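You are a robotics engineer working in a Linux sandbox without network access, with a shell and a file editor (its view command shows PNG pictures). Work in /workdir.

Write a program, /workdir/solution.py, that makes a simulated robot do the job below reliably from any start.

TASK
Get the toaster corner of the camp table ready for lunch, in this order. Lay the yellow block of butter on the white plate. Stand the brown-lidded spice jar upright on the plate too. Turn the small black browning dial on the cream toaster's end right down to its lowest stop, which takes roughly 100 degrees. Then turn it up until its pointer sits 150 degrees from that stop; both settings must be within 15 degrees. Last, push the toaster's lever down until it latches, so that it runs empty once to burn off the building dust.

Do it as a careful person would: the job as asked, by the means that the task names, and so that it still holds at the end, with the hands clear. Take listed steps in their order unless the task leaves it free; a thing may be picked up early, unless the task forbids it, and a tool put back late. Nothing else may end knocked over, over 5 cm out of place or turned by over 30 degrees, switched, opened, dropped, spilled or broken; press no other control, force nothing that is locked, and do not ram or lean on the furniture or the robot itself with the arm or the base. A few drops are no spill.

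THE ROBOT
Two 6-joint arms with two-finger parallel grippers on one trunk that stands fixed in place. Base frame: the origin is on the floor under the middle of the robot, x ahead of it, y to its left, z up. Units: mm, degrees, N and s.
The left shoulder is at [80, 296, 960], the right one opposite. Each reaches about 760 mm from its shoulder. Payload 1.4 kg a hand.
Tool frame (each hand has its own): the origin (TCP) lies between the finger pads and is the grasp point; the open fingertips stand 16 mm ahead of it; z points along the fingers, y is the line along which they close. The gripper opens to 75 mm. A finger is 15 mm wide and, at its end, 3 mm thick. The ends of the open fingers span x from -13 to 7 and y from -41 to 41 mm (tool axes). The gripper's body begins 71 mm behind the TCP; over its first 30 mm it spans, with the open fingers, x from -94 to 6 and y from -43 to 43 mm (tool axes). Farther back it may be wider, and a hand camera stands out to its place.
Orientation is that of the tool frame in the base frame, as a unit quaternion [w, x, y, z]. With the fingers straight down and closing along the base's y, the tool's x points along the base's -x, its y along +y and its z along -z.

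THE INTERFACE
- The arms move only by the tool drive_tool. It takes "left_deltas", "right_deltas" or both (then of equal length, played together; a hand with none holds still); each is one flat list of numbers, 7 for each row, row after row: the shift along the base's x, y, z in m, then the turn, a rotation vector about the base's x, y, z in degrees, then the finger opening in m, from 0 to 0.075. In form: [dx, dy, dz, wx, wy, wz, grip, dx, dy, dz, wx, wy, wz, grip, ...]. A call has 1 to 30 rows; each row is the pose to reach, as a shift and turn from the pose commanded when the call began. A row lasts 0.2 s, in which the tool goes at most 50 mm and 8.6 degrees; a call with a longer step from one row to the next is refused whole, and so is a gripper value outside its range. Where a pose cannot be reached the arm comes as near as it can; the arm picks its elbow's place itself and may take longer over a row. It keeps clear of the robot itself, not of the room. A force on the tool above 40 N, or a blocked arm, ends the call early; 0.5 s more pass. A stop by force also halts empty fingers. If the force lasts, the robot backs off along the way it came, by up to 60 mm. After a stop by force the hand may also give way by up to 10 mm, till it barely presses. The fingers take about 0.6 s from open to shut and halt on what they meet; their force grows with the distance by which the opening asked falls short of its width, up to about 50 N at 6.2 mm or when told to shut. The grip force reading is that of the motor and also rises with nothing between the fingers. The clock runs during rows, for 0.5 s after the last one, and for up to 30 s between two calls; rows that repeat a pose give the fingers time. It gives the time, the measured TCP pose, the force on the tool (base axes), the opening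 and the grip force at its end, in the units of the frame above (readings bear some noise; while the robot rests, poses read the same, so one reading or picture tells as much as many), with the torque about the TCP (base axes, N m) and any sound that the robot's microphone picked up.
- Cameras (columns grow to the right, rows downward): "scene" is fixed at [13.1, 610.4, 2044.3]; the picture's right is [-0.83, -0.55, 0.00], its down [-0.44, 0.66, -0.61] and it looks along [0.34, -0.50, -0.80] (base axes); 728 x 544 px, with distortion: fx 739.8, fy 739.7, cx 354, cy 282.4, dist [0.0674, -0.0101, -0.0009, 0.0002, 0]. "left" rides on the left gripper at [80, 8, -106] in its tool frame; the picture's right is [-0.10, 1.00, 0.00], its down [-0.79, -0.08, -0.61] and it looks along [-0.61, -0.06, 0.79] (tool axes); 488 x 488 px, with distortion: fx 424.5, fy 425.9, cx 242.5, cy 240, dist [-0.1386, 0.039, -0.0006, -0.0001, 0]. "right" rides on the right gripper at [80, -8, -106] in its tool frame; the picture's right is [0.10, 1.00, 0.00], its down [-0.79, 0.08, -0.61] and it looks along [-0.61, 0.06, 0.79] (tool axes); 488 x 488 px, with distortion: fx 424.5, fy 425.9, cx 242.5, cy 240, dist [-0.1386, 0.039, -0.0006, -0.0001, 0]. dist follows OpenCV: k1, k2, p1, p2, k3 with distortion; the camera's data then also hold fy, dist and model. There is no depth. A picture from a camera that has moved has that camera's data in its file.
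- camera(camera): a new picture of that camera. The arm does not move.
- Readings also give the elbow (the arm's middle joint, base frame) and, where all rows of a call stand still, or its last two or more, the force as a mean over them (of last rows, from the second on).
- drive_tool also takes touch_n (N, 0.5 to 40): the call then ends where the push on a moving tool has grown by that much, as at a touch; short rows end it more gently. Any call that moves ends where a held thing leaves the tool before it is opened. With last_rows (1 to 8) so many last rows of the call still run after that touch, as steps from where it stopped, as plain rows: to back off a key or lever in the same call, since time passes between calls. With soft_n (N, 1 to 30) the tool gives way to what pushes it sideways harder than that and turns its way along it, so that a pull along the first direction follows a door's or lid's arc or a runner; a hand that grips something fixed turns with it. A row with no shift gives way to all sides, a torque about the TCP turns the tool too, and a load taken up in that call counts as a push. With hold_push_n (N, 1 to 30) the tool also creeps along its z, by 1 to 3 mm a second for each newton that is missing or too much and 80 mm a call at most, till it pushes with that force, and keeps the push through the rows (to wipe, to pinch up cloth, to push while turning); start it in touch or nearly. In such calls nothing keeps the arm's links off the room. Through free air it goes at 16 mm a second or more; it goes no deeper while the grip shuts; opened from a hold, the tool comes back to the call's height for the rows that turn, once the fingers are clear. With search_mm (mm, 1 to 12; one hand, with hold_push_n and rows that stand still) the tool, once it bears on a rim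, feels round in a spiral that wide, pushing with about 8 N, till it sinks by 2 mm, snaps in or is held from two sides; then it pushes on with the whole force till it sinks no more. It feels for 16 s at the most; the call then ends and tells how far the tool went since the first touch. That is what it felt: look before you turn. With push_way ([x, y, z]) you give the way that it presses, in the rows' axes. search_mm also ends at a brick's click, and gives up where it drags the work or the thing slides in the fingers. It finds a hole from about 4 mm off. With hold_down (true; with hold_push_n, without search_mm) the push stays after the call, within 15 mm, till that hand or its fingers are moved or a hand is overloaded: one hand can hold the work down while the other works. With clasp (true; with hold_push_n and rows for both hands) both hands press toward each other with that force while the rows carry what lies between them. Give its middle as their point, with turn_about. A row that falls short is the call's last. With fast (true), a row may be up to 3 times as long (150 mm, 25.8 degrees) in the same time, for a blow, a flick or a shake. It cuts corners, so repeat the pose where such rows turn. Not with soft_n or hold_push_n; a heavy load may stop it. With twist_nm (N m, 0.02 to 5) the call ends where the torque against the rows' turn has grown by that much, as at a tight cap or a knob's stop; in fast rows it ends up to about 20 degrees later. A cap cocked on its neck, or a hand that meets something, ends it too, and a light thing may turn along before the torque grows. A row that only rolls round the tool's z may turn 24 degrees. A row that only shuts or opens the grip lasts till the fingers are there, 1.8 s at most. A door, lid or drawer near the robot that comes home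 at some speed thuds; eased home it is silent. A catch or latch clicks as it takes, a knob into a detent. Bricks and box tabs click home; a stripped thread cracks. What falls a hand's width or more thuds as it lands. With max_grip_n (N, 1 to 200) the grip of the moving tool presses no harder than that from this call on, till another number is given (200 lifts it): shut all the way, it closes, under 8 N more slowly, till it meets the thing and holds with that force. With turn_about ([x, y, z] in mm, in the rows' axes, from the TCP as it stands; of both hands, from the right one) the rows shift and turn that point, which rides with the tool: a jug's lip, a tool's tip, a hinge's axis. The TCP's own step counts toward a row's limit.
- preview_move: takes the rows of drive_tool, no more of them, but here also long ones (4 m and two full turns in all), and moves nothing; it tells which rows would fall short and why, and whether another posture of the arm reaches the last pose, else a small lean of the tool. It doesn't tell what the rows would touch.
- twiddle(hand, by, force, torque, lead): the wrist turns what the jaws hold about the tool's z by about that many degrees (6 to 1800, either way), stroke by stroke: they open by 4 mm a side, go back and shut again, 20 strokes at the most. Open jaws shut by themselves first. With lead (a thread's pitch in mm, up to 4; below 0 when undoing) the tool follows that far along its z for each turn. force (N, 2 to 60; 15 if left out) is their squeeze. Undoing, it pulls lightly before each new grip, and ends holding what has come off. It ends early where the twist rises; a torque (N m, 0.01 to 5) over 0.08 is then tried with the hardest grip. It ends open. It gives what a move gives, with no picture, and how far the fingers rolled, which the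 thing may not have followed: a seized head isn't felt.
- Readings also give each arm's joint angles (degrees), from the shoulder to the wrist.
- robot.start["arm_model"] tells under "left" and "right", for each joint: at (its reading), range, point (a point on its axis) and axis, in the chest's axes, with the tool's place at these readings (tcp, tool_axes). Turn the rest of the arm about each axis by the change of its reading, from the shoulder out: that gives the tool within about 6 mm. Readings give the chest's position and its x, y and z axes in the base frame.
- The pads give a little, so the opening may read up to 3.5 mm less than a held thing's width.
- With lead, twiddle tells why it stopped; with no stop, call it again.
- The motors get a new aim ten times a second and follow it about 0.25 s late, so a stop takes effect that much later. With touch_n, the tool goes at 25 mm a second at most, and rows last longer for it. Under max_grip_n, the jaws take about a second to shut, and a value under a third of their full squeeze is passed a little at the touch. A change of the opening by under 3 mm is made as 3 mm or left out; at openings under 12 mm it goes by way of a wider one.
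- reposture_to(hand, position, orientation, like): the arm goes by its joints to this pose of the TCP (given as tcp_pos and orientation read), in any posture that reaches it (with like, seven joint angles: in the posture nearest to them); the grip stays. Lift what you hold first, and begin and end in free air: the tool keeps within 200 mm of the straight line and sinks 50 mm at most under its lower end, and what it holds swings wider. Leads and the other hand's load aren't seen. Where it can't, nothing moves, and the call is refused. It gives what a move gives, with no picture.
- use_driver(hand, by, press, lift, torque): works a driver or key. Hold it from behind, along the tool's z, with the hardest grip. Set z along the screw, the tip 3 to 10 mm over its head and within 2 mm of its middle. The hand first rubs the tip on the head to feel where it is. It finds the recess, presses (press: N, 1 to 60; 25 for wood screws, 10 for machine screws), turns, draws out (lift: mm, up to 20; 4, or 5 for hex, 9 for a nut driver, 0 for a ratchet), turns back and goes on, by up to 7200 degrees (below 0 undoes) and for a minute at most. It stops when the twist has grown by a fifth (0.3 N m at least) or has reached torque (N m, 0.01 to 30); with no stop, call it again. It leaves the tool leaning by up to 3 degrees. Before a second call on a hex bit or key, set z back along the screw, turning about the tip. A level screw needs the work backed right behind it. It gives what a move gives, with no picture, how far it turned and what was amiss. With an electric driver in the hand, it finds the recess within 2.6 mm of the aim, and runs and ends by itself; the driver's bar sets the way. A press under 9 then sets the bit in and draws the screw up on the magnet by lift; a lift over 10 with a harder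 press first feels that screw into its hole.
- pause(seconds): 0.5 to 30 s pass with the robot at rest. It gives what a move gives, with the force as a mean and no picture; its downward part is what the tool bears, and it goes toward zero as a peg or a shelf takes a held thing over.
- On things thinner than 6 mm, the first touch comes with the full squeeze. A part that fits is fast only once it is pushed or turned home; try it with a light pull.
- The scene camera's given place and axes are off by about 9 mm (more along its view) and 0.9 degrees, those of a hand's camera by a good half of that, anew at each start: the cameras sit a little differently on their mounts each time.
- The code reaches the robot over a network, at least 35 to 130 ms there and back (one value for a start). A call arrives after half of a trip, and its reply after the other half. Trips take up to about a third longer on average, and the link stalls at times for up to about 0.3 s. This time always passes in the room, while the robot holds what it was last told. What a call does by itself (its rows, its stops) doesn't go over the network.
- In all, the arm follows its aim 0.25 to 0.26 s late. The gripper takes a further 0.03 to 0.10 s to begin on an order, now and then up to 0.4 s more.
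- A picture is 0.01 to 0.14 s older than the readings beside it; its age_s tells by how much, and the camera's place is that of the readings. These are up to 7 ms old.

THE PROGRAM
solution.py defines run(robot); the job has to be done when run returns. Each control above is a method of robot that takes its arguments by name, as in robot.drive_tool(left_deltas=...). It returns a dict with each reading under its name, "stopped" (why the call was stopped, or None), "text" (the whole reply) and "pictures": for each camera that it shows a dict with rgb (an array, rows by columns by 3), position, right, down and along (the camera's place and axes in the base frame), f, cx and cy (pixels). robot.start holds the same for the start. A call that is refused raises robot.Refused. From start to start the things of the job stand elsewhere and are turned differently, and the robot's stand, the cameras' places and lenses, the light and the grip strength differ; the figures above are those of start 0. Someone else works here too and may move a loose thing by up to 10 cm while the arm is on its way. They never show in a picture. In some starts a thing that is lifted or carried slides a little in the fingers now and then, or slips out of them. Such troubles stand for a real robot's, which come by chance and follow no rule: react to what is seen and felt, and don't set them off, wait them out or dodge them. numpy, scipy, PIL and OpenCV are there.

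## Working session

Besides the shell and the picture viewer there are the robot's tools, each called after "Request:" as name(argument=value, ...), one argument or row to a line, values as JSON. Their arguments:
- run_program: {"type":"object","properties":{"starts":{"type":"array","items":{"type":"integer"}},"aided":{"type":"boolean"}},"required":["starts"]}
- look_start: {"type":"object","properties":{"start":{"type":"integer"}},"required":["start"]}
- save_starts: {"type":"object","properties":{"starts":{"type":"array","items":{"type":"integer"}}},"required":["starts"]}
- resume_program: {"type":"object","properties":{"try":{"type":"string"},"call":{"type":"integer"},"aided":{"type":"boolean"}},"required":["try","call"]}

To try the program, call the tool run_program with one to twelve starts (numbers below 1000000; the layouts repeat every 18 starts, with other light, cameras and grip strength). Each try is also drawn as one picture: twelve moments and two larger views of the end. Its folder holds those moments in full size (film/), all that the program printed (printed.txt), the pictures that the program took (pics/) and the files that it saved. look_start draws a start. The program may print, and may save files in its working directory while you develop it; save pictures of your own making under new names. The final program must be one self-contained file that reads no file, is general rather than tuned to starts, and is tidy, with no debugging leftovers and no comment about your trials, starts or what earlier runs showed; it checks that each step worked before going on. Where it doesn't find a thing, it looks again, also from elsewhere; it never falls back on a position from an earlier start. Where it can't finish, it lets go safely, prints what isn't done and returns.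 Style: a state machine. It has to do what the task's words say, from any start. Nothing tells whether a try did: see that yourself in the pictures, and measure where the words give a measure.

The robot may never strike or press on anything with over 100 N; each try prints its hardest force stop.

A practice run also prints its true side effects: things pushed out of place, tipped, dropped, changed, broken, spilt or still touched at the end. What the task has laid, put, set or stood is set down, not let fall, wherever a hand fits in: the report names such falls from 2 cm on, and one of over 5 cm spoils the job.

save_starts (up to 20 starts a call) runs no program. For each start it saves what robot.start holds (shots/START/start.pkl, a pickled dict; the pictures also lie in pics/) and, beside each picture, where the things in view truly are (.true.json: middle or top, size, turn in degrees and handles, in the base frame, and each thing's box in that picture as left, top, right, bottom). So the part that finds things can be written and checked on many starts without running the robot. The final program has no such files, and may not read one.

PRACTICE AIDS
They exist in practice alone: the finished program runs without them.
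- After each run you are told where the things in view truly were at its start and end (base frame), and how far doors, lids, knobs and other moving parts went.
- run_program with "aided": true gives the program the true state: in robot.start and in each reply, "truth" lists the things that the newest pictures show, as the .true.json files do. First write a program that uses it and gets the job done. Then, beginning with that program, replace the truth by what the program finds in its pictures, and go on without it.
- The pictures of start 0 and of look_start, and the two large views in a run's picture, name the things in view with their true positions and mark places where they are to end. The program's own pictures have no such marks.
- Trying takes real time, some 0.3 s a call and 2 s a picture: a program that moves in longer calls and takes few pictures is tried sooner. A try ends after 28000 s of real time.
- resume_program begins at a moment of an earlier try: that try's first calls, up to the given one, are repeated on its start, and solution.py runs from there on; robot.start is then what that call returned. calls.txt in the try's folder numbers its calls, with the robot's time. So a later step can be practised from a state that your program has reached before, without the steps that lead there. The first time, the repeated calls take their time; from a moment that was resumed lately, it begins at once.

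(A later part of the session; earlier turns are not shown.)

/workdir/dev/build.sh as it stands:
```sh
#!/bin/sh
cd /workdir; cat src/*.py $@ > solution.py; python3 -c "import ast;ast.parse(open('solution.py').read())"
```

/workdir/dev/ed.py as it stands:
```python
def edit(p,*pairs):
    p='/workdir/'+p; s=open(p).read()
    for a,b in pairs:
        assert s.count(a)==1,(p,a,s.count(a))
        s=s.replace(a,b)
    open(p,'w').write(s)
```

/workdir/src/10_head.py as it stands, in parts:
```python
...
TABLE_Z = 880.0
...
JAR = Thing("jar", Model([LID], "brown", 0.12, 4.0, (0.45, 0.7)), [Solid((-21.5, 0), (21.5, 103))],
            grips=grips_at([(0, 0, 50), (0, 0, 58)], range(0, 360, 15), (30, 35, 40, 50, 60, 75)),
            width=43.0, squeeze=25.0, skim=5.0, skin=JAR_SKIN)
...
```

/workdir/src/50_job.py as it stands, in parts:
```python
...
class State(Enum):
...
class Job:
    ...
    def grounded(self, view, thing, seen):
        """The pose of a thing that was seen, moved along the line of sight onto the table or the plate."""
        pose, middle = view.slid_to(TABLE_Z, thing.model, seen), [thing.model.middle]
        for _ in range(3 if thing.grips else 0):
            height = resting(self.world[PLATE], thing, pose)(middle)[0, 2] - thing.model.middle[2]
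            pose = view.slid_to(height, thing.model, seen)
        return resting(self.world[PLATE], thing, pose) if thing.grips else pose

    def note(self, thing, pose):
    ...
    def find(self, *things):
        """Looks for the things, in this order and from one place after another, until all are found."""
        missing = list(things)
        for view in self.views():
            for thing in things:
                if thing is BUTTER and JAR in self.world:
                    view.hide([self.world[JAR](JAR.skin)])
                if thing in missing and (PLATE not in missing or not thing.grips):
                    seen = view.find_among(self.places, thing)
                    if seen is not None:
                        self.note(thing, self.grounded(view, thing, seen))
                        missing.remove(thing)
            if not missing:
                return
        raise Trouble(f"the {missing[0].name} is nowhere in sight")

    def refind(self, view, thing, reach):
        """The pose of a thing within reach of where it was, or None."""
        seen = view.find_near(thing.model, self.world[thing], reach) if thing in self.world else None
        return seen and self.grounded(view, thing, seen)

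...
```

Request:
run_program(
  starts=[4,9],
  aided=true,
)

```text
start 4: the program ran to its end; ended at 439 s after 206 calls; force stops 0; side effects: spice jar tipped; picture: runs/022_start4/film.png
truly, at the start (base frame, mm): butter middle [439.0, -37.0, 898.0], turned -13.0 degrees; dinner plate middle [512.0, 184.0, 892.0], turned 93.0 degrees; spice jar middle [543.0, -68.0, 930.0], turned -31.0 degrees; toaster browning dial middle [662.0, 20.0, 918.0], turned to 100.0 degrees (shut 0.0, open 250.0); toaster lever middle [771.0, 50.0, 1006.0], slid to -0.0 (shut 0.0, open 76.0); microwave power dial middle [380.0, 426.0, 1074.0], turned to 180.0 degrees (shut 0.0, open 180.0); lid middle [543.0, -68.0, 974.0], turned -31.0 degrees; microwave door middle [408.0, 656.0, 1021.0], turned to 0.0 degrees (shut 0.0, open 100.0); toaster cancel button middle [665.0, 80.0, 918.0], slid to -0.0 (shut 0.0, open 2.0)
truly, at the end (base frame, mm): butter middle [521.0, 208.0, 904.0], turned -9.0 degrees; dinner plate middle [512.0, 184.0, 892.0], turned 93.0 degrees; spice jar middle [505.0, 141.0, 924.0], turned -154.0 degrees; toaster browning dial middle [662.0, 20.0, 918.0], turned to 100.0 degrees (shut 0.0, open 250.0); toaster lever middle [771.0, 50.0, 1006.0], slid to -0.0 (shut 0.0, open 76.0); microwave timer dial middle [380.0, 426.0, 977.0], turned to 0.0 degrees (shut 0.0, open 300.0); microwave power dial middle [380.0, 426.0, 1074.0], turned to 180.0 degrees (shut 0.0, open 180.0); lid middle [490.0, 179.0, 941.0], turned -154.0 degrees; microwave door middle [408.0, 656.0, 1021.0], turned to 0.0 degrees (shut 0.0, open 100.0)
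truly, parts that move: toaster browning dial turns from 0 (shut) to 250 (open) degrees: 100 at the start, 100 to 100 on the way, 100 at the end; toaster lever slides from 0 (shut) to 76 (open) mm: -0 at the start, -0 to -0 on the way, -0 at the end; microwave power dial turns from 0 (shut) to 180 (open) degrees: 180 at the start, 180 to 180 on the way, 180 at the end; microwave door turns from 0 (shut) to 100 (open) degrees: 0 at the start, 0 to 0 on the way, 0 at the end; toaster cancel button slides from 0 (shut) to 2 (open) mm: -0 at the start, -0 to -0 on the way, -0 at the end; microwave timer dial turns from 0 (shut) to 300 (open) degrees: 0 at the start, 0 to 0 on the way, 0 at the end
    butter rel plate [ -74. -220.    6.] true [ -73. -221.    6.] yaw 168/-13.0 tilt 0/0 | jar rel plate [  29. -250.   84.] true [  31. -252.   82.] yaw -5/-31.0 tilt 0/0
    plan butter left 21 grip [ 0.  0. 25.] [ 5. 28.  6.]
PICK: the butter is 56 mm from where it was
    butter rel plate [ -51. -164.    6.] true [ -51. -165.    6.] yaw 168/-11.0 tilt 0/0 | jar rel plate [  29. -251.   84.] true [  31. -252.   82.] yaw -9/-31.0 tilt 0/0
    plan butter right 9 grip [ 0.   0.  43.5] [ -70. -202.    0.]
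    butter rel plate [ -66. -201.    6.] true [ -65. -202.    6.] yaw 160/-20.0 tilt 0/0 | jar rel plate [  29. -250.   84.] true [  31. -252.   82.] yaw -10/-31.0 tilt 0/0
    plan butter left 21 grip [ 0.  0. 25.] [10. 26.  6.]
DROP butter 0.26
CARRY: the butter has slipped out of the fingers
    butter rel plate [ -59. -151.    6.] true [ -58. -151.    6.] yaw 160/-19.0 tilt 0/0 | jar rel plate [  16. -250.   84.] true [  31. -252.   82.] yaw 1/-31.0 tilt 0/0
    plan butter right 9 grip [ 0.   0.  43.5] [ -70. -202.    0.]
    butter rel plate [ -67. -200.    6.] true [ -66. -200.    6.] yaw 160/-20.0 tilt 0/0 | jar rel plate [   9. -253.   84.] true [  31. -252.   82.] yaw -0/-31.0 tilt 0/0
    plan butter left 21 grip [ 0.  0. 25.] [10. 26.  6.]
    butter rel plate [ 9. 21. 12.] true [ 8. 23. 12.] yaw 170/-9.0 tilt 0/0 | jar rel plate [   9. -252.   84.] true [  31. -252.   82.] yaw -1/-31.0 tilt 0/0
done: butter laid on the plate
    plan jar left 23 grip [ 0.  0. 58.] [ -4. -40.   6.]
DROP jar 0.76
CARRY: the jar has slipped out of the fingers
    butter rel plate [ 9. 22. 12.] true [ 9. 24. 12.] yaw 171/-9.0 tilt 0/0 | jar rel plate [-79.  10.  93.] true [-22.  -5.  49.] yaw 8/-154.0 tilt 12/67
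done: spice jar stood on the plate

start 9: the program ran to its end; ended at 1105 s after 368 calls; force stops 0; side effects: spice jar tipped; spice jar was dropped, not set down; picture: runs/022_start9/film.png
truly, at the start (base frame, mm): butter middle [366.0, -152.0, 898.0], turned 36.0 degrees; dinner plate middle [460.0, 130.0, 892.0], turned 180.0 degrees; spice jar middle [482.0, -211.0, 930.0], turned -28.0 degrees; toaster browning dial middle [612.0, -80.0, 918.0], turned to 100.0 degrees (shut 0.0, open 250.0); toaster lever middle [721.0, -50.0, 1006.0], slid to -0.0 (shut 0.0, open 76.0); microwave power dial middle [330.0, 327.0, 1074.0], turned to 180.0 degrees (shut 0.0, open 180.0); microwave timer dial middle [330.0, 327.0, 977.0], turned to 0.0 degrees (shut 0.0, open 300.0); slice of bread middle [431.0, 431.0, 1157.0]; microwave door middle [358.0, 556.0, 1021.0], turned to 0.0 degrees (shut 0.0, open 100.0); slice of bread middle [431.0, 571.0, 1157.0]; lid middle [482.0, -211.0, 974.0], turned -28.0 degrees; green hand towel middle [639.0, -572.0, 913.0], its own corners [[768.0, -399.0, 913.0], [526.0, -396.0, 913.0], [517.0, -737.0, 913.0], [760.0, -740.0, 913.0]], 100% lying open
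truly, at the end (base frame, mm): butter middle [433.0, 157.0, 904.0], turned 53.0 degrees; dinner plate middle [463.0, 137.0, 892.0], turned 179.0 degrees; toaster browning dial middle [612.0, -80.0, 918.0], turned to 100.0 degrees (shut 0.0, open 250.0); toaster lever middle [721.0, -50.0, 1006.0], slid to -0.0 (shut 0.0, open 76.0); microwave timer dial middle [330.0, 327.0, 977.0], turned to 0.0 degrees (shut 0.0, open 300.0); microwave power dial middle [330.0, 327.0, 1074.0], turned to 180.0 degrees (shut 0.0, open 180.0); microwave door middle [358.0, 556.0, 1021.0], turned to 0.0 degrees (shut 0.0, open 100.0); slice of bread middle [431.0, 431.0, 1157.0]; slice of bread middle [431.0, 571.0, 1157.0]
truly, parts that move: toaster browning dial turns from 0 (shut) to 250 (open) degrees: 100 at the start, 100 to 100 on the way, 100 at the end; toaster lever slides from 0 (shut) to 76 (open) mm: -0 at the start, -0 to -0 on the way, -0 at the end; microwave power dial turns from 0 (shut) to 180 (open) degrees: 180 at the start, 180 to 180 on the way, 180 at the end; microwave timer dial turns from 0 (shut) to 300 (open) degrees: 0 at the start, 0 to 0 on the way, 0 at the end; microwave door turns from 0 (shut) to 100 (open) degrees: 0 at the start, 0 to 0 on the way, 0 at the end; toaster cancel button slides from 0 (shut) to 2 (open) mm: -0 at the start, -0 to -0 on the way, -0 at the end
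    butter rel plate [ -95. -280.    6.] true [ -94. -282.    6.] yaw 35/36.0 tilt 0/0 | jar rel plate [  20. -338.   84.] true [  22. -341.   82.] yaw -0/-28.0 tilt 0/0
    plan butter right 21 grip [ 0.  0. 25.] [-21.  18.   6.]
CARRY: the right arm was stopped: stopped in row 10 (right hand): the held thing left the tool; the commanded pose is now the measured one
CARRY: the butter has slipped out of the fingers
    butter rel plate [ -72. -172.    6.] true [ -72. -174.    6.] yaw 54/54.0 tilt 0/0 | jar rel plate [  15. -349.   84.] true [  19. -348.   82.] yaw -2/-28.0 tilt 0/0
    plan butter right 19 grip [ 0.  0. 25.] [-24.  14.   6.]
    butter rel plate [-22.  11.  12.] true [-22.  12.  12.] yaw 60/61.0 tilt 0/0 | jar rel plate [  13. -354.   84.] true [  19. -348.   82.] yaw 4/-28.0 tilt 0/0
done: butter laid on the plate
    plan jar right 19 grip [ 0.  0. 50.] [ 36. -16.   6.]
DROP jar 0.83
CARRY: the jar has slipped out of the fingers
    butter rel plate [-23.  11.  12.] true [-22.  12.  12.] yaw 60/60.0 tilt 0/0 | fallen jar rel plate [ -43. -106.   31.] true [ -55. -108.   37.] yaw -127/-37.0 tilt 16/76
    plan fallen jar right 7 grip [-37.   0.  25.] [  15. -182.   94.]
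    butter rel plate [-30.  18.  14.] true [-30.  20.  12.] yaw 51/53.0 tilt 2/0 | jar rel plate [   8. -197.   84.] true [   9. -199.   82.] yaw 95/-126.0 tilt 0/0
    plan jar left 23 grip [ 0.  0. 58.] [ 24. -24.   6.]
DROP jar 0.0
CARRY: the jar has slipped out of the fingers
    butter rel plate [-30.  18.  14.] true [-30.  20.  12.] yaw 51/53.0 tilt 2/0
CHOOSE: neither arm can take the fallen jar where it belongs
INSPECT: the jar is nowhere in sight
    butter rel plate [-30.  18.  14.] true [-30.  20.  12.] yaw 51/53.0 tilt 2/0
CHOOSE: neither arm can take the fallen jar where it belongs
INSPECT: the jar is nowhere in sight
INSPECT: the jar is nowhere in sight
not done: spice jar stood on the plate; dial turned down to its stop; dial turned up by 150 degrees; lever latched
```

```bash
cd /workdir; grep -n "locate\|==\|DROP" runs/022_start4/notes.txt | tail -16; echo; grep -n "locate\|==\|DROP\|TROUBLE" runs/022_start9/notes.txt | sed -n 50,130p
```

```text
233:[189]   locate bright 1 None
234:[189]   locate yellow 1 None
237:[191] DROP jar 0.76
240:[193] == RECOVER
243:[195] == PARK
245:[197] == SURVEY
246:[198]   locate dark 3 (array([680. ,  37.4, 878.9]), -0.2, [1.0, 0.98])
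247:[198]   locate bright 1 (array([524. , 200.8, 878. ]), 1.5, [1.0, 0.99])
248:[198]   locate yellow 1 (array([533.7, 228.3, 879.2]), 170.6, [1.0, 0.9])
249:[199]   locate brown 1 None
250:[199] == INSPECT
251:[200]   locate brown 1 None
252:[200]   locate brown 1 (array([507.3, 248.3, 879.3]), 100.2, [1.0, 0.58])
254:[203] == PARK
256:[205]   locate brown 1 (array([480.9, 195.4, 847.5]), 7.9, [1.0, 0.78])
257:[206] == CHOOSE

97:[72]   locate dark 3 (array([612.1, -87.5, 879. ]), -0.5, [1.0, 0.94])
98:[72]   locate bright 1 (array([457.2, 126. , 879.4]), 0.1, [1.0, 0.99])
99:[72]   locate yellow 1 (array([434.8, 137.9, 884.8]), 59.7, [1.0, 0.98])
100:[73]   locate brown 1 (array([ 472.9, -222.6,  887.7]), -2.6, [1.0, 0.97])
101:[73] == INSPECT
102:[74]   locate brown 1 (array([ 473.4, -221.3,  884.9]), -0.3, [1.0, 0.97])
103:[74]   locate brown 1 (array([ 487.6, -179.7,  880. ]), 70.0, [1.0, 0.83])
105:[76] == PARK
107:[77]   locate brown 1 (array([ 466.5, -229. ,  883. ]), 4.4, [1.0, 0.95])
108:[78] == CHOOSE
109:[78] == PICK jar right 19 goal [493.2 109.8 886. ]
111:[81]   locate brown 1 (array([ 466.4, -231.1,  877.7]), 4.4, [1.0, 0.94])
117:[86]   locate brown 1 (array([ 473.4, -226.9,  879.2]), 4.4, [1.0, 0.83])
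125:[94]   locate bright 1 (array([457.2, 126. , 879.5]), -0.3, [1.0, 0.99])
126:[94]   locate yellow 1 (array([434.7, 136.2, 887. ]), 59.6, [1.0, 0.98])
129:[96] DROP jar 0.83
132:[98] == RECOVER
135:[100] == PARK
137:[102] == SURVEY
138:[103]   locate dark 3 (array([612.1, -87.6, 879.1]), -0.5, [1.0, 0.94])
139:[103]   locate bright 1 (array([457.2, 126.2, 879.1]), 0.3, [1.0, 0.99])
140:[103]   locate yellow 1 (array([434.8, 138.7, 883.9]), 59.5, [1.0, 0.81])
141:[104]   locate brown 1 None
142:[104] == INSPECT
143:[105]   locate brown 1 (array([399.7, -10.2, 878.6]), 10.6, [1.0, 0.77])
144:[105]   locate brown 1 (array([404.1,  35.3, 884.8]), -131.7, [1.0, 0.65])
146:[108] == PARK
148:[110]   locate brown 1 None
149:[110]   locate brown 1 (array([394. ,  14.6, 921.8]), -128.1, [1.0, 0.71])
150:[111] == CHOOSE
151:[111] == PICK fallen jar right 7 goal [472.3 -56.  974. ]
153:[114]   locate brown 1 (array([395.7,  18.8, 911.4]), -127.0, [1.0, 0.72])
157:[117]   locate brown 1 (array([409.2,  21.7, 902.5]), -127.0, [0.95, 0.73])
163:[123]   locate bright 1 (array([457.5, 127.1, 878.2]), -2.0, [0.48, 0.99])
164:[123]   locate yellow 1 None
166:[124] == CARRY
170:[131]   locate bright 1 (array([457. , 125.9, 879.5]), -0.9, [0.89, 0.99])
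171:[131]   locate yellow 1 (array([426.4, 140.8, 891.8]), 51.4, [1.0, 0.98])
173:[132] == SET_DOWN
182:[140] == PARK
184:[143] == SURVEY
185:[144]   locate dark 3 (array([612.1, -87.6, 879.1]), -0.5, [1.0, 0.94])
186:[144]   locate bright 1 (array([457. , 125.8, 879.6]), -0.3, [1.0, 0.97])
187:[144]   locate yellow 1 (array([426.9, 145.4, 886.4]), 51.2, [1.0, 0.98])
188:[145]   locate brown 1 (array([464.7, -73.3, 883.9]), 95.0, [1.0, 0.97])
189:[146] == CHOOSE
190:[146] == PICK jar left 23 goal [481.  101.8 886. ]
192:[149]   locate brown 1 (array([461.2, -67.6, 873.6]), 95.0, [1.0, 0.99])
196:[152]   locate brown 1 (array([468.8, -73.6, 879.9]), 95.0, [1.0, 0.88])
202:[158]   locate bright 1 (array([457.4, 127. , 877.6]), 0.7, [0.47, 0.99])
203:[158]   locate yellow 1 None
206:[160] DROP jar 0.0
209:[162] == RECOVER
212:[164] == PARK
214:[166] == SURVEY
215:[167]   locate dark 3 (array([612. , -87.6, 879.1]), -0.5, [1.0, 0.94])
216:[167]   locate bright 1 (array([457. , 125.8, 879.7]), -0.6, [1.0, 0.99])
217:[167]   locate yellow 1 (array([426.8, 145.5, 886.3]), 51.2, [1.0, 0.98])
218:[168]   locate brown 1 None
219:[168] == INSPECT
221:[172] == PARK
223:[174]   locate brown 1 None
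224:[174]   locate brown 1 None
226:[176] == PARK
228:[177]   locate brown 1 None
229:[177]   locate brown 1 None
231:[180] == PARK
233:[182]   locate brown 1 None
234:[182]   locate brown 1 None
236:[185] == PARK
238:[187]   locate brown 1 None
239:[187]   locate brown 1 None
241:[190] == PARK
243:[192]   locate brown 1 None
244:[192]   locate brown 1 None
246:[194] == PARK
248:[195]   locate brown 1 None
249:[195]   locate brown 1 (array([598.6, -95.2, 882.5]), 95.9, [0.57, 0.6])
250:[196] == CHOOSE
251:[196] TROUBLE in choose neither arm can take the fallen jar where it belongs
252:[196] == RECOVER
```

View /workdir/runs/022_start9/film.png

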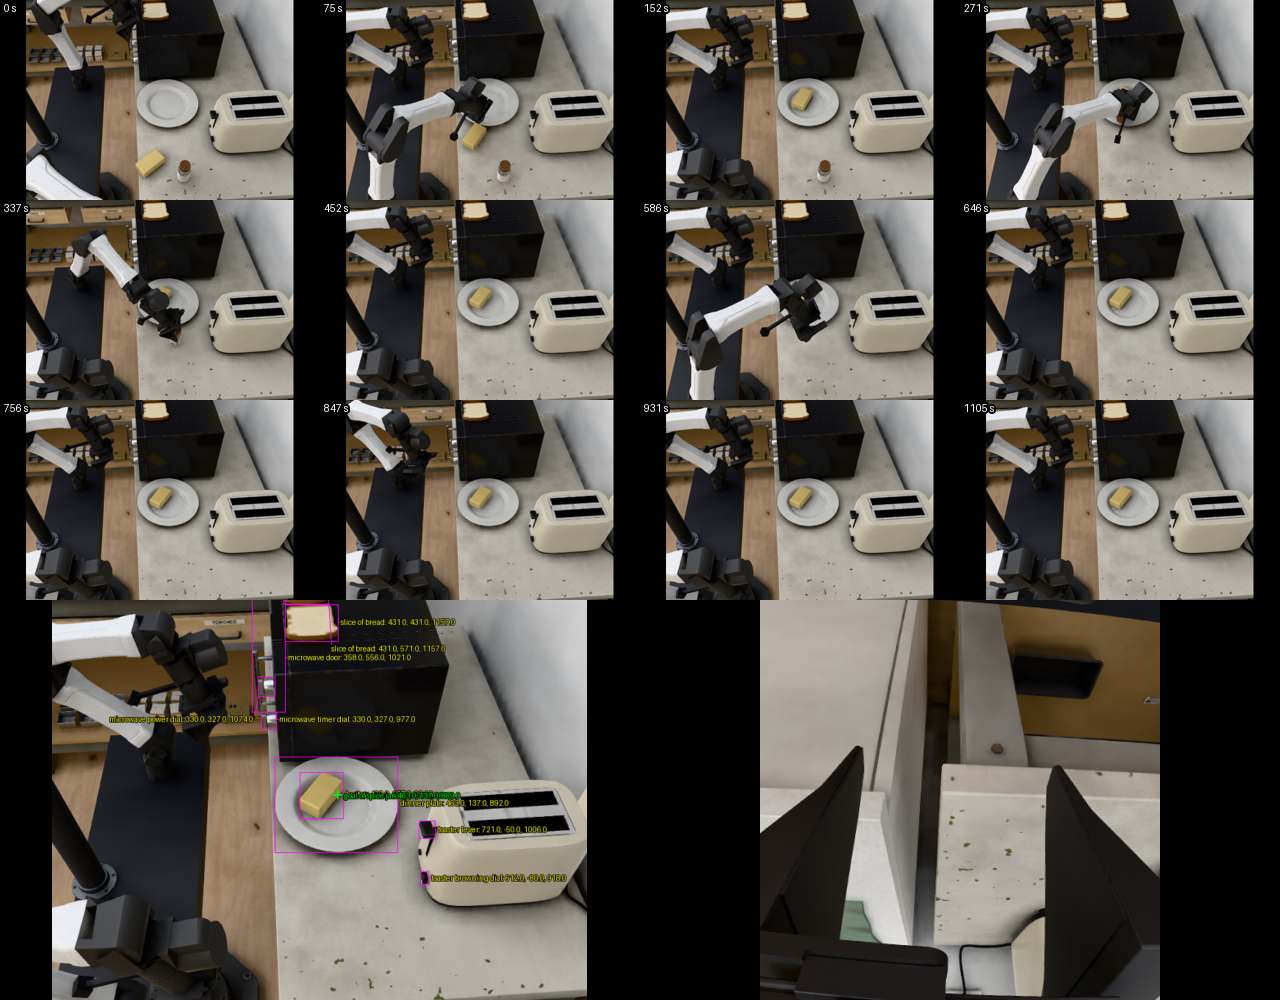

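```bash
cd /workdir; python3 - <<'E'
exec(open('dev/ed.py').read())
edit('src/50_job.py',
('''                if seen is not None:
                    self.note(jar, self.grounded(view, jar, seen))
                    return State.CHOOSE
''','''                if seen is not None and seen.p[2] > TABLE_Z - 18:   # lower still, it cannot be standing
                    self.note(jar, self.grounded(view, jar, seen))
                    if JAR in self.world:
                        self.note(JAR, self.refind(scene, JAR, 30) or self.world[JAR])
                    return State.CHOOSE
'''))
E
dev/build.sh dev/rec.py
```

```text
(no output)
```

Request:
run_program(
  starts=[18,19,20,21,22,23],
)

```text
start 18: the program ran to its end; ended at 306 s after 159 calls; force stops 1, the hardest at 40 N; side effects: none; picture: runs/023_start18/film.png
truly, at the start (base frame, mm): butter middle [467.0, -68.0, 898.0], turned -169.0 degrees; dinner plate middle [460.0, 180.0, 892.0], turned 180.0 degrees; spice jar middle [463.0, -194.0, 930.0], turned -106.0 degrees; toaster browning dial middle [612.0, -30.0, 918.0], turned to 100.0 degrees (shut 0.0, open 250.0); toaster lever middle [721.0, 0.0, 1006.0], slid to -0.0 (shut 0.0, open 76.0); microwave timer dial middle [330.0, 377.0, 977.0], turned to 0.0 degrees (shut 0.0, open 300.0); lid middle [463.0, -194.0, 974.0], turned -106.0 degrees; microwave door middle [358.0, 606.0, 1021.0], turned to 0.0 degrees (shut 0.0, open 100.0); toaster cancel button middle [615.0, 30.0, 918.0], slid to -0.0 (shut 0.0, open 2.0); green hand towel middle [639.0, -522.0, 913.0], its own corners [[768.0, -349.0, 913.0], [526.0, -346.0, 913.0], [517.0, -687.0, 913.0], [760.0, -690.0, 913.0]], 100% lying open; slice of bread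 middle [580.0, 481.0, 1157.0]
truly, at the end (base frame, mm): butter middle [459.0, 208.0, 904.0], turned -170.0 degrees; dinner plate middle [460.0, 180.0, 892.0], turned 180.0 degrees; spice jar middle [475.0, 141.0, 936.0], turned -58.0 degrees; toaster browning dial middle [611.0, -30.0, 918.0], turned to 150.0 degrees (shut 0.0, open 250.0); toaster lever middle [721.0, 0.0, 931.0], slid to 75.4 (shut 0.0, open 76.0); microwave timer dial middle [330.0, 377.0, 977.0], turned to 0.0 degrees (shut 0.0, open 300.0); microwave power dial middle [330.0, 377.0, 1074.0], turned to 180.0 degrees (shut 0.0, open 180.0); lid middle [475.0, 141.0, 981.0], turned -58.0 degrees; microwave door middle [358.0, 606.0, 1021.0], turned to 0.0 degrees (shut 0.0, open 100.0)
truly, parts that move: toaster browning dial turns from 0 (shut) to 250 (open) degrees: 100 at the start, -0 to 151.7 on the way, 150 at the end; toaster lever slides from 0 (shut) to 76 (open) mm: -0 at the start, -0 to 75.4 on the way, 75.4 at the end; microwave timer dial turns from 0 (shut) to 300 (open) degrees: 0 at the start, 0 to 0 on the way, 0 at the end; microwave door turns from 0 (shut) to 100 (open) degrees: 0 at the start, 0 to 0 on the way, 0 at the end; toaster cancel button slides from 0 (shut) to 2 (open) mm: -0 at the start, -0 to -0 on the way, -0 at the end; microwave power dial turns from 0 (shut) to 180 (open) degrees: 180 at the start, 180 to 180 on the way, 180 at the end; microwave turntable turns from 0 (shut) to 90 (open) degrees: 0 at the start, 0 to 0 on the way, 0 at the end
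done: butter laid on the plate
done: spice jar stood on the plate
done: dial turned down to its stop
done: dial turned up by 150 degrees
PRESS_LEVER: the right arm was stopped: stopped in row 20 (right hand): the force on the tool passed its limit at 40 N (the readings are from after the stop); the commanded pose is now the measured one
done: lever latched

start 19: the program ran to its end; ended at 203 s after 81 calls; force stops 0; side effects: none; picture: runs/023_start19/film.png
truly, at the start (base frame, mm): butter middle [546.0, -80.0, 898.0], turned -129.0 degrees; dinner plate middle [498.0, 170.0, 892.0], turned 175.0 degrees; spice jar middle [443.0, -101.0, 930.0], turned 147.0 degrees; toaster browning dial middle [662.0, -30.0, 918.0], turned to 100.0 degrees (shut 0.0, open 250.0); toaster lever middle [771.0, 0.0, 1006.0], slid to -0.0 (shut 0.0, open 76.0); microwave power dial middle [380.0, 377.0, 1074.0], turned to 180.0 degrees (shut 0.0, open 180.0); lid middle [443.0, -101.0, 974.0], turned 147.0 degrees; microwave door middle [408.0, 606.0, 1021.0], turned to 0.0 degrees (shut 0.0, open 100.0); toaster cancel button middle [665.0, 30.0, 918.0], slid to -0.0 (shut 0.0, open 2.0); green hand towel middle [689.0, -522.0, 913.0], its own corners [[818.0, -349.0, 913.0], [576.0, -346.0, 913.0], [567.0, -687.0, 913.0], [810.0, -690.0, 913.0]], 100% lying open
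truly, at the end (base frame, mm): butter middle [607.0, -94.0, 898.0], turned -127.0 degrees; dinner plate middle [498.0, 170.0, 892.0], turned 175.0 degrees; spice jar middle [582.0, -222.0, 930.0], turned 146.0 degrees; toaster browning dial middle [662.0, -30.0, 918.0], turned to 100.0 degrees (shut 0.0, open 250.0); toaster lever middle [771.0, 0.0, 1006.0], slid to -0.0 (shut 0.0, open 76.0); microwave power dial middle [380.0, 377.0, 1074.0], turned to 180.0 degrees (shut 0.0, open 180.0); microwave door middle [408.0, 606.0, 1021.0], turned to 0.0 degrees (shut 0.0, open 100.0); lid middle [582.0, -222.0, 974.0], turned 146.0 degrees
truly, parts that move: toaster browning dial turns from 0 (shut) to 250 (open) degrees: 100 at the start, 100 to 100 on the way, 100 at the end; toaster lever slides from 0 (shut) to 76 (open) mm: -0 at the start, -0 to -0 on the way, -0 at the end; microwave power dial turns from 0 (shut) to 180 (open) degrees: 180 at the start, 180 to 180 on the way, 180 at the end; microwave door turns from 0 (shut) to 100 (open) degrees: 0 at the start, 0 to 0 on the way, 0 at the end; toaster cancel button slides from 0 (shut) to 2 (open) mm: -0 at the start, -0 to -0 on the way, -0 at the end
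PICK: the butter is 58 mm from where it was
CARRY: the right arm cannot reach there
REPLAN: there is no place for the butter
REPLAN: there is no place for the butter
REPLAN: there is no place for the butter
REPLAN: there is no place for the butter
REPLAN: there is no place for the butter
not done: butter laid on the plate; spice jar stood on the plate; dial turned down to its stop; dial turned up by 150 degrees; lever latched

start 20: the program ran to its end; ended at 434 s after 220 calls; force stops 1, the hardest at 46 N; side effects: none; picture: runs/023_start20/film.png
truly, at the start (base frame, mm): butter middle [453.0, -17.0, 898.0], turned -126.0 degrees; dinner plate middle [510.0, 230.0, 892.0], turned 180.0 degrees; spice jar middle [451.0, -152.0, 930.0], turned -156.0 degrees; toaster browning dial middle [662.0, 20.0, 918.0], turned to 100.0 degrees (shut 0.0, open 250.0); toaster lever middle [771.0, 50.0, 1006.0], slid to -0.0 (shut 0.0, open 76.0); lid middle [451.0, -152.0, 974.0], turned -156.0 degrees; green hand towel middle [689.0, -472.0, 913.0], its own corners [[818.0, -299.0, 913.0], [576.0, -296.0, 913.0], [567.0, -637.0, 913.0], [810.0, -640.0, 913.0]], 100% lying open; toaster cancel button middle [665.0, 80.0, 918.0], slid to -0.0 (shut 0.0, open 2.0)
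truly, at the end (base frame, mm): butter middle [499.0, 255.0, 904.0], turned -162.0 degrees; dinner plate middle [510.0, 230.0, 892.0], turned -180.0 degrees; spice jar middle [521.0, 194.0, 936.0], turned -156.0 degrees; toaster browning dial middle [661.0, 20.0, 918.0], turned to 150.3 degrees (shut 0.0, open 250.0); toaster lever middle [771.0, 50.0, 931.0], slid to 75.4 (shut 0.0, open 76.0); lid middle [521.0, 194.0, 981.0], turned -156.0 degrees
truly, parts that move: toaster browning dial turns from 0 (shut) to 250 (open) degrees: 100 at the start, -0 to 154.5 on the way, 150.3 at the end; toaster lever slides from 0 (shut) to 76 (open) mm: -0 at the start, -0 to 75.4 on the way, 75.4 at the end; toaster cancel button slides from 0 (shut) to 2 (open) mm: -0 at the start, -0 to -0 on the way, -0 at the end; microwave timer dial turns from 0 (shut) to 300 (open) degrees: 0 at the start, 0 to 0 on the way, 0 at the end; microwave power dial turns from 0 (shut) to 180 (open) degrees: 180 at the start, 180 to 180 on the way, 180 at the end; microwave door turns from 0 (shut) to 100 (open) degrees: 0 at the start, 0 to 0 on the way, 0 at the end
done: butter laid on the plate
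done: spice jar stood on the plate
DIAL_DOWN: the left arm cannot reach there
done: dial turned down to its stop
done: dial turned up by 150 degrees
PRESS_LEVER: the left arm was stopped: stopped in row 19 (left hand): the force on the tool passed its limit at 46 N (the readings are from after the stop); the commanded pose is now the measured one
done: lever latched

start 21: the program ran to its end; ended at 391 s after 198 calls; force stops 0; side effects: none; picture: runs/023_start21/film.png
truly, at the start (base frame, mm): butter middle [570.0, 25.0, 898.0], turned 102.0 degrees; dinner plate middle [560.0, 230.0, 892.0], turned 180.0 degrees; spice jar middle [482.0, -154.0, 930.0], turned 131.0 degrees; toaster browning dial middle [712.0, 20.0, 918.0], turned to 100.0 degrees (shut 0.0, open 250.0); toaster lever middle [821.0, 50.0, 1006.0], slid to -0.0 (shut 0.0, open 76.0); microwave timer dial middle [430.0, 426.0, 977.0], turned to 0.0 degrees (shut 0.0, open 300.0); lid middle [482.0, -154.0, 974.0], turned 131.0 degrees; microwave power dial middle [430.0, 426.0, 1074.0], turned to 180.0 degrees (shut 0.0, open 180.0); microwave door middle [458.0, 656.0, 1021.0], turned to 0.0 degrees (shut 0.0, open 100.0)
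truly, at the end (base frame, mm): butter middle [574.0, 253.0, 904.0], turned 161.0 degrees; dinner plate middle [560.0, 230.0, 892.0], turned 180.0 degrees; spice jar middle [560.0, 194.0, 936.0], turned -151.0 degrees; toaster browning dial middle [711.0, 20.0, 918.0], turned to 149.6 degrees (shut 0.0, open 250.0); toaster lever middle [820.0, 50.0, 931.0], slid to 75.4 (shut 0.0, open 76.0); microwave timer dial middle [430.0, 426.0, 977.0], turned to 0.0 degrees (shut 0.0, open 300.0); microwave power dial middle [430.0, 426.0, 1074.0], turned to 180.0 degrees (shut 0.0, open 180.0); lid middle [560.0, 194.0, 981.0], turned -151.0 degrees
truly, parts that move: toaster browning dial turns from 0 (shut) to 250 (open) degrees: 100 at the start, -0 to 153.7 on the way, 149.6 at the end; toaster lever slides from 0 (shut) to 76 (open) mm: -0 at the start, -0 to 75.4 on the way, 75.4 at the end; microwave timer dial turns from 0 (shut) to 300 (open) degrees: 0 at the start, 0 to 0 on the way, 0 at the end; microwave power dial turns from 0 (shut) to 180 (open) degrees: 180 at the start, 180 to 180 on the way, 180 at the end; microwave door turns from 0 (shut) to 100 (open) degrees: 0 at the start, 0 to 0 on the way, 0 at the end; toaster cancel button slides from 0 (shut) to 2 (open) mm: -0 at the start, -0 to -0 on the way, -0 at the end
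PICK: the butter is not in sight where it was
done: butter laid on the plate
done: spice jar stood on the plate
done: dial turned down to its stop
done: dial turned up by 150 degrees
done: lever latched

start 22: the program ran to its end; ended at 368 s after 190 calls; force stops 0; side effects: none; picture: runs/023_start22/film.png
truly, at the start (base frame, mm): butter middle [439.0, -37.0, 898.0], turned -13.0 degrees; dinner plate middle [512.0, 184.0, 892.0], turned 93.0 degrees; spice jar middle [543.0, -68.0, 930.0], turned -31.0 degrees; toaster browning dial middle [662.0, 20.0, 918.0], turned to 100.0 degrees (shut 0.0, open 250.0); toaster lever middle [771.0, 50.0, 1006.0], slid to -0.0 (shut 0.0, open 76.0); microwave power dial middle [380.0, 426.0, 1074.0], turned to 180.0 degrees (shut 0.0, open 180.0); lid middle [543.0, -68.0, 974.0], turned -31.0 degrees; microwave door middle [408.0, 656.0, 1021.0], turned to 0.0 degrees (shut 0.0, open 100.0); toaster cancel button middle [665.0, 80.0, 918.0], slid to -0.0 (shut 0.0, open 2.0); green hand towel middle [689.0, -472.0, 913.0], its own corners [[818.0, -299.0, 913.0], [576.0, -296.0, 913.0], [567.0, -637.0, 913.0], [810.0, -640.0, 913.0]], 100% lying open
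truly, at the end (base frame, mm): butter middle [515.0, 211.0, 904.0], turned -9.0 degrees; dinner plate middle [512.0, 184.0, 892.0], turned 93.0 degrees; spice jar middle [507.0, 153.0, 936.0], turned 30.0 degrees; toaster browning dial middle [660.0, 17.0, 918.0], turned to 149.5 degrees (shut 0.0, open 250.0); toaster lever middle [769.0, 48.0, 931.0], slid to 75.4 (shut 0.0, open 76.0); microwave timer dial middle [380.0, 426.0, 977.0], turned to 0.0 degrees (shut 0.0, open 300.0); microwave power dial middle [380.0, 426.0, 1074.0], turned to 180.0 degrees (shut 0.0, open 180.0); lid middle [507.0, 153.0, 981.0], turned 30.0 degrees; microwave door middle [408.0, 656.0, 1021.0], turned to 0.0 degrees (shut 0.0, open 100.0)
truly, parts that move: toaster browning dial turns from 0 (shut) to 250 (open) degrees: 100 at the start, 0 to 153.9 on the way, 149.5 at the end; toaster lever slides from 0 (shut) to 76 (open) mm: -0 at the start, -0 to 75.4 on the way, 75.4 at the end; microwave power dial turns from 0 (shut) to 180 (open) degrees: 180 at the start, 180 to 180 on the way, 180 at the end; microwave door turns from 0 (shut) to 100 (open) degrees: 0 at the start, 0 to 0 on the way, 0 at the end; toaster cancel button slides from 0 (shut) to 2 (open) mm: -0 at the start, -0 to -0 on the way, -0 at the end; microwave timer dial turns from 0 (shut) to 300 (open) degrees: 0 at the start, 0 to 0 on the way, 0 at the end
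done: butter laid on the plate
done: spice jar stood on the plate
done: dial turned down to its stop
done: dial turned up by 150 degrees
done: lever latched

start 23: the program ran to its end; ended at 299 s after 158 calls; force stops 0; side effects: none; picture: runs/023_start23/film.png
truly, at the start (base frame, mm): butter middle [435.0, -113.0, 898.0], turned -56.0 degrees; dinner plate middle [466.0, 120.0, 892.0], turned 90.0 degrees; spice jar middle [400.0, -242.0, 930.0], turned -9.0 degrees; toaster browning dial middle [612.0, -80.0, 918.0], turned to 100.0 degrees (shut 0.0, open 250.0); toaster lever middle [721.0, -50.0, 1006.0], slid to -0.0 (shut 0.0, open 76.0); microwave power dial middle [330.0, 327.0, 1074.0], turned to 180.0 degrees (shut 0.0, open 180.0); microwave timer dial middle [330.0, 327.0, 977.0], turned to 0.0 degrees (shut 0.0, open 300.0); slice of bread middle [538.0, 332.0, 1157.0]; lid middle [400.0, -242.0, 974.0], turned -9.0 degrees; slice of bread middle [537.0, 472.0, 1157.0]; microwave door middle [358.0, 556.0, 1021.0], turned to 0.0 degrees (shut 0.0, open 100.0); green hand towel middle [639.0, -572.0, 913.0], its own corners [[768.0, -399.0, 913.0], [526.0, -396.0, 913.0], [517.0, -737.0, 913.0], [760.0, -740.0, 913.0]], 100% lying open
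truly, at the end (base frame, mm): butter middle [476.0, 146.0, 904.0], turned -21.0 degrees; dinner plate middle [466.0, 120.0, 892.0], turned 90.0 degrees; spice jar middle [454.0, 78.0, 936.0], turned 13.0 degrees; toaster browning dial middle [611.0, -79.0, 918.0], turned to 150.5 degrees (shut 0.0, open 250.0); toaster lever middle [721.0, -50.0, 931.0], slid to 75.4 (shut 0.0, open 76.0); microwave timer dial middle [330.0, 327.0, 977.0], turned to 0.0 degrees (shut 0.0, open 300.0); microwave power dial middle [330.0, 327.0, 1074.0], turned to 180.0 degrees (shut 0.0, open 180.0); microwave door middle [358.0, 556.0, 1021.0], turned to 0.0 degrees (shut 0.0, open 100.0); lid middle [454.0, 78.0, 981.0], turned 13.0 degrees; slice of bread middle [538.0, 332.0, 1157.0]; slice of bread middle [537.0, 472.0, 1157.0]
truly, parts that move: toaster browning dial turns from 0 (shut) to 250 (open) degrees: 100 at the start, 0 to 150.6 on the way, 150.5 at the end; toaster lever slides from 0 (shut) to 76 (open) mm: -0 at the start, -0 to 75.4 on the way, 75.4 at the end; microwave power dial turns from 0 (shut) to 180 (open) degrees: 180 at the start, 180 to 180 on the way, 180 at the end; microwave timer dial turns from 0 (shut) to 300 (open) degrees: 0 at the start, 0 to 0 on the way, 0 at the end; microwave door turns from 0 (shut) to 100 (open) degrees: 0 at the start, 0 to 0 on the way, 0 at the end; toaster cancel button slides from 0 (shut) to 2 (open) mm: -0 at the start, -0 to -0 on the way, -0 at the end
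done: butter laid on the plate
done: spice jar stood on the plate
done: dial turned down to its stop
done: dial turned up by 150 degrees
done: lever latched
```

```bash
cd /workdir; grep -v "locate" runs/023_start19/notes.txt | sed -n 50,120p | cut -c1-260
```

```text
[59] == CHOOSE
[59] == PICK butter right 9 goal [546.7 -21.  880. ]
[61]  r t172 n58 at [ 599. -130.  958.] off [-1.1  3.1 -4.3 -0.2  0.5 -0.1] dq [ 12.3  87.7 -79.4 -23.1 -25.2 -27.4] strain [-0.   0.2 -0.4  0.3 -0.1 -0.1] F [-6. -1. -1.] gap 74.9 0.0
[62]   correct right by [ 3.  -2.5 -0.5 -0.8 -0.4 -0.4] error [15.2  0.4  7.8 -3.5 -4.8  3.9]
[63]  r t173 n1 at [ 604. -128.  957.] off [ 0.1 -0.4  2.2 -0.1 -0.3 -0.1] dq [ 0.   0.6  0.  -0.8 -1.1  0. ] strain [-0.1  0.4 -0.4  0.3 -0.3 -0.2] F [-5. -2. -2.] gap 74.9 0.1
[64]  r t174 n4 at [ 617. -109.  926.] off [-0.8  0.8 -2.1  0.2  0.5  0.2] dq [ 1.6  5.4 -3.1 -2.9  0.7  1.7] strain [-0.1  0.1 -0.  -0.  -0.  -0.2] F [-13.  -3.  -2.] gap 74.9 0.1
[65]   correct right by [ 0.2 -0.6 -1.1  1.2  0.5 -0.4] error [15.4 -0.2  6.7 -2.3 -4.2  3.5]
[66]  r t176 n3 at [631. -96. 903.] off [ 2.1 -1.6 -1.6  0.2 -0.6 -0.5] dq [ 1.6  5.  -4.9 -1.   2.2  0.5] strain [ 0.   0.5 -1.4  1.6 -0.2 -0.4] F [4. 1. 1.] gap 74.9 0.0
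[67]  r t176 n1 at [628. -94. 905.] off [-1.8  0.4 -0.1 -0.2  0.6  0.3] dq [ 0.2  0.7 -2.   2.  -0.2 -0.3] strain [-0.1 -0.1  0.   0.1 -0.1 -0.2] F [7. 2. 1.] gap 74.9 0.0
[68]  r t180 n8 at [626. -93. 902.] off [-1.3  0.3 -2.4 -0.   0.4  0.3] dq [0. 0. 0. 0. 0. 0.] strain [-0.1 -0.6  0.4 -0.4  0.1  0.1] F [-6. -2. -0.] gap 51.5 8.2
[71]  r t183 n11 at [620. -95. 910.] off [ -6.4  -2.4 -13.1  -0.7   2.2   0.1] dq [-0.   2.1 -8.7  6.6 -0.   0. ] strain [-0.1 -0.9 -1.1 -0.9  0.1  0.2] F [-6. -1. -3.] gap 51.5 8.7
[73] == CARRY
[73] TROUBLE in carry the right arm cannot reach there
[73] TROUBLE in carry the right arm cannot reach there
[73] == RECOVER
[73] == REPLAN
[73] TROUBLE in replan there is no place for the butter
[73] == RECOVER
[73] == REPLAN
[73] TROUBLE in replan there is no place for the butter
[73] == RECOVER
[73] == REPLAN
[73] TROUBLE in replan there is no place for the butter
[73] == RECOVER
[73] == REPLAN
[73] TROUBLE in replan there is no place for the butter
[73] == RECOVER
[73] == REPLAN
[73] TROUBLE in replan there is no place for the butter
[73] == GIVE_UP
[74]  r t184 n2 at [620. -96. 905.] off [-0.5 -1.3  2.1  0.  -0.4 -0.1] dq [ 0.  -0.9  3.5 -2.6  0.  -0. ] strain [-0.  -0.  -2.3 -0.2  0.   0.2] F [-9. -2. -4.] gap 51.5 8.6
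[75]  r t185 n2 at [622. -95. 903.] off [ 1.3  0.   5.8  0.  -0.7 -0.1] dq [ 0.1  0.9 -0.  -0.5 -0.1 -0. ] strain [-0.1  0.6 -2.3 -0.1 -0.2  0.1] F [-3. -1.  1.] gap 51.5 8.2
[76]  r t186 n2 at [624. -95. 903.] off [ 3.4 -0.4  7.1  0.1 -0.8 -0.1] dq [-0.   0.5  0.6 -0.3 -0.2 -0.1] strain [ 0.   0.3 -0.3 -0.9 -0.3  0.1] F [ 2. -0.  2.] gap 51.5 8.4
[77] == RECOVER
[78]  r t187 n2 at [626. -94. 902.] off [ 1.9  0.  -1.4  0.1 -0.6 -0. ] dq [0. 0. 0. 0. 0. 0.] strain [-0.   0.2 -0.6 -0.1 -0.3  0.2] F [-1.  1.  1.] gap 74.9 0.1
[79]  r t190 n11 at [ 597. -132.  968.] off [-2.1  0.4 -3.1 -0.1  0.4 -0.1] dq [ -3.3 -11.1   4.9   7.6  -1.6  -3.2] strain [-0.1  0.6 -1.7  0.8 -0.2 -0.2] F [-2.  0. -2.] gap 74.9 0.1
[79] == PARK
[81]  r t203 n59 at [ 193. -300. 1002.] off [ 0.4  0.2  7.7 -0.3 -0.8  0.2] dq [-12.4 -90.3  87.4  15.2  25.6  29.2] strain [-0.6  0.7  0.7 -0.3 -0.5 -0.4] F [1. 2. 2.] gap 74.9 0.0
```

View /workdir/runs/023_start19/film.png

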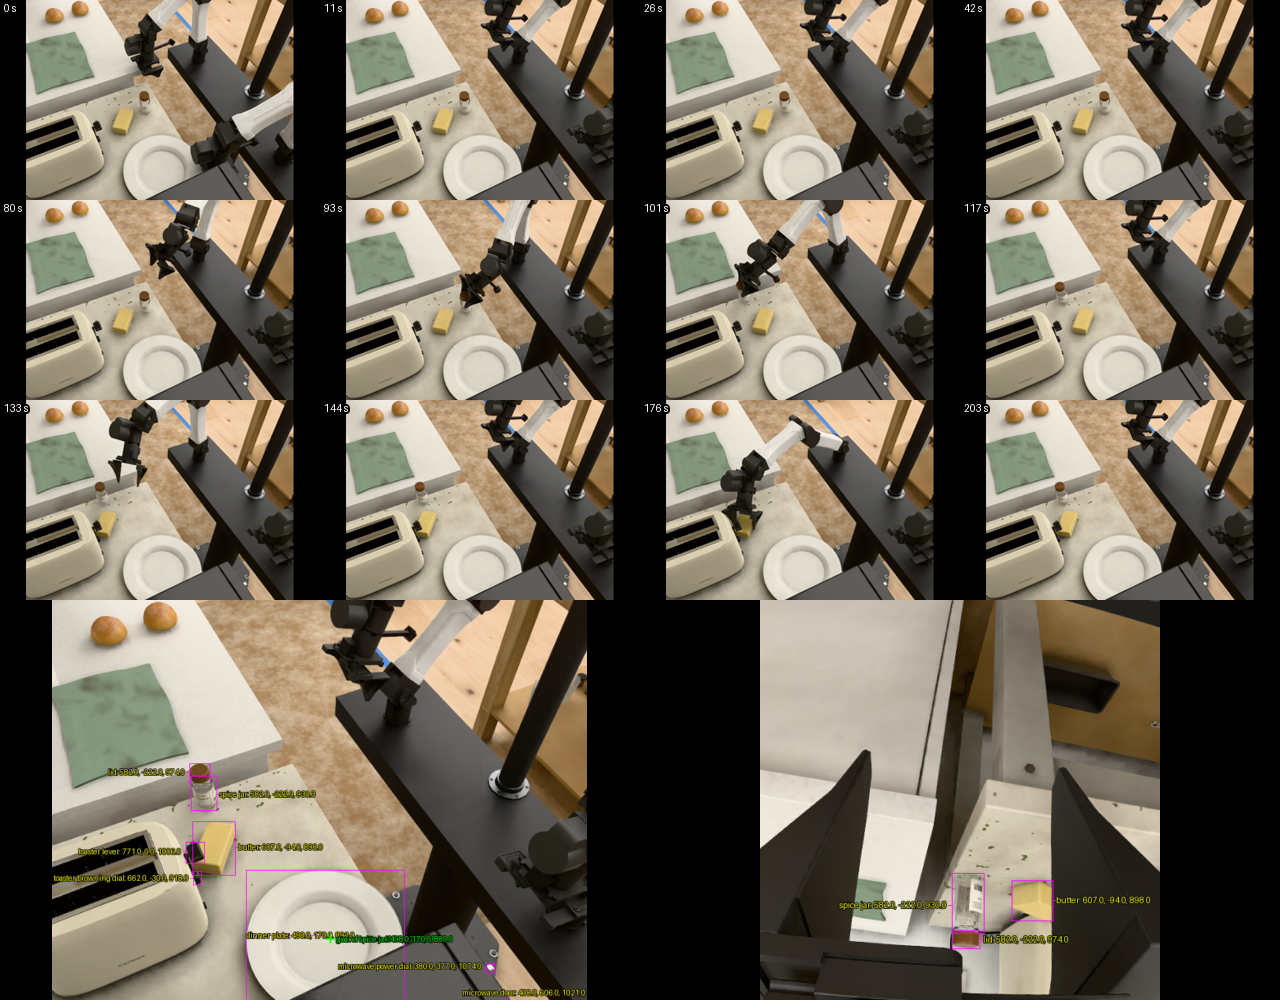

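Request:
save_starts(
  starts=[19,20],
)

```text
shots/19: start.pkl, pics/000_scene.true.json, pics/000_right.true.json, pics/000_left.true.json
shots/20: start.pkl, pics/000_scene.true.json, pics/000_right.true.json, pics/000_left.true.json
```

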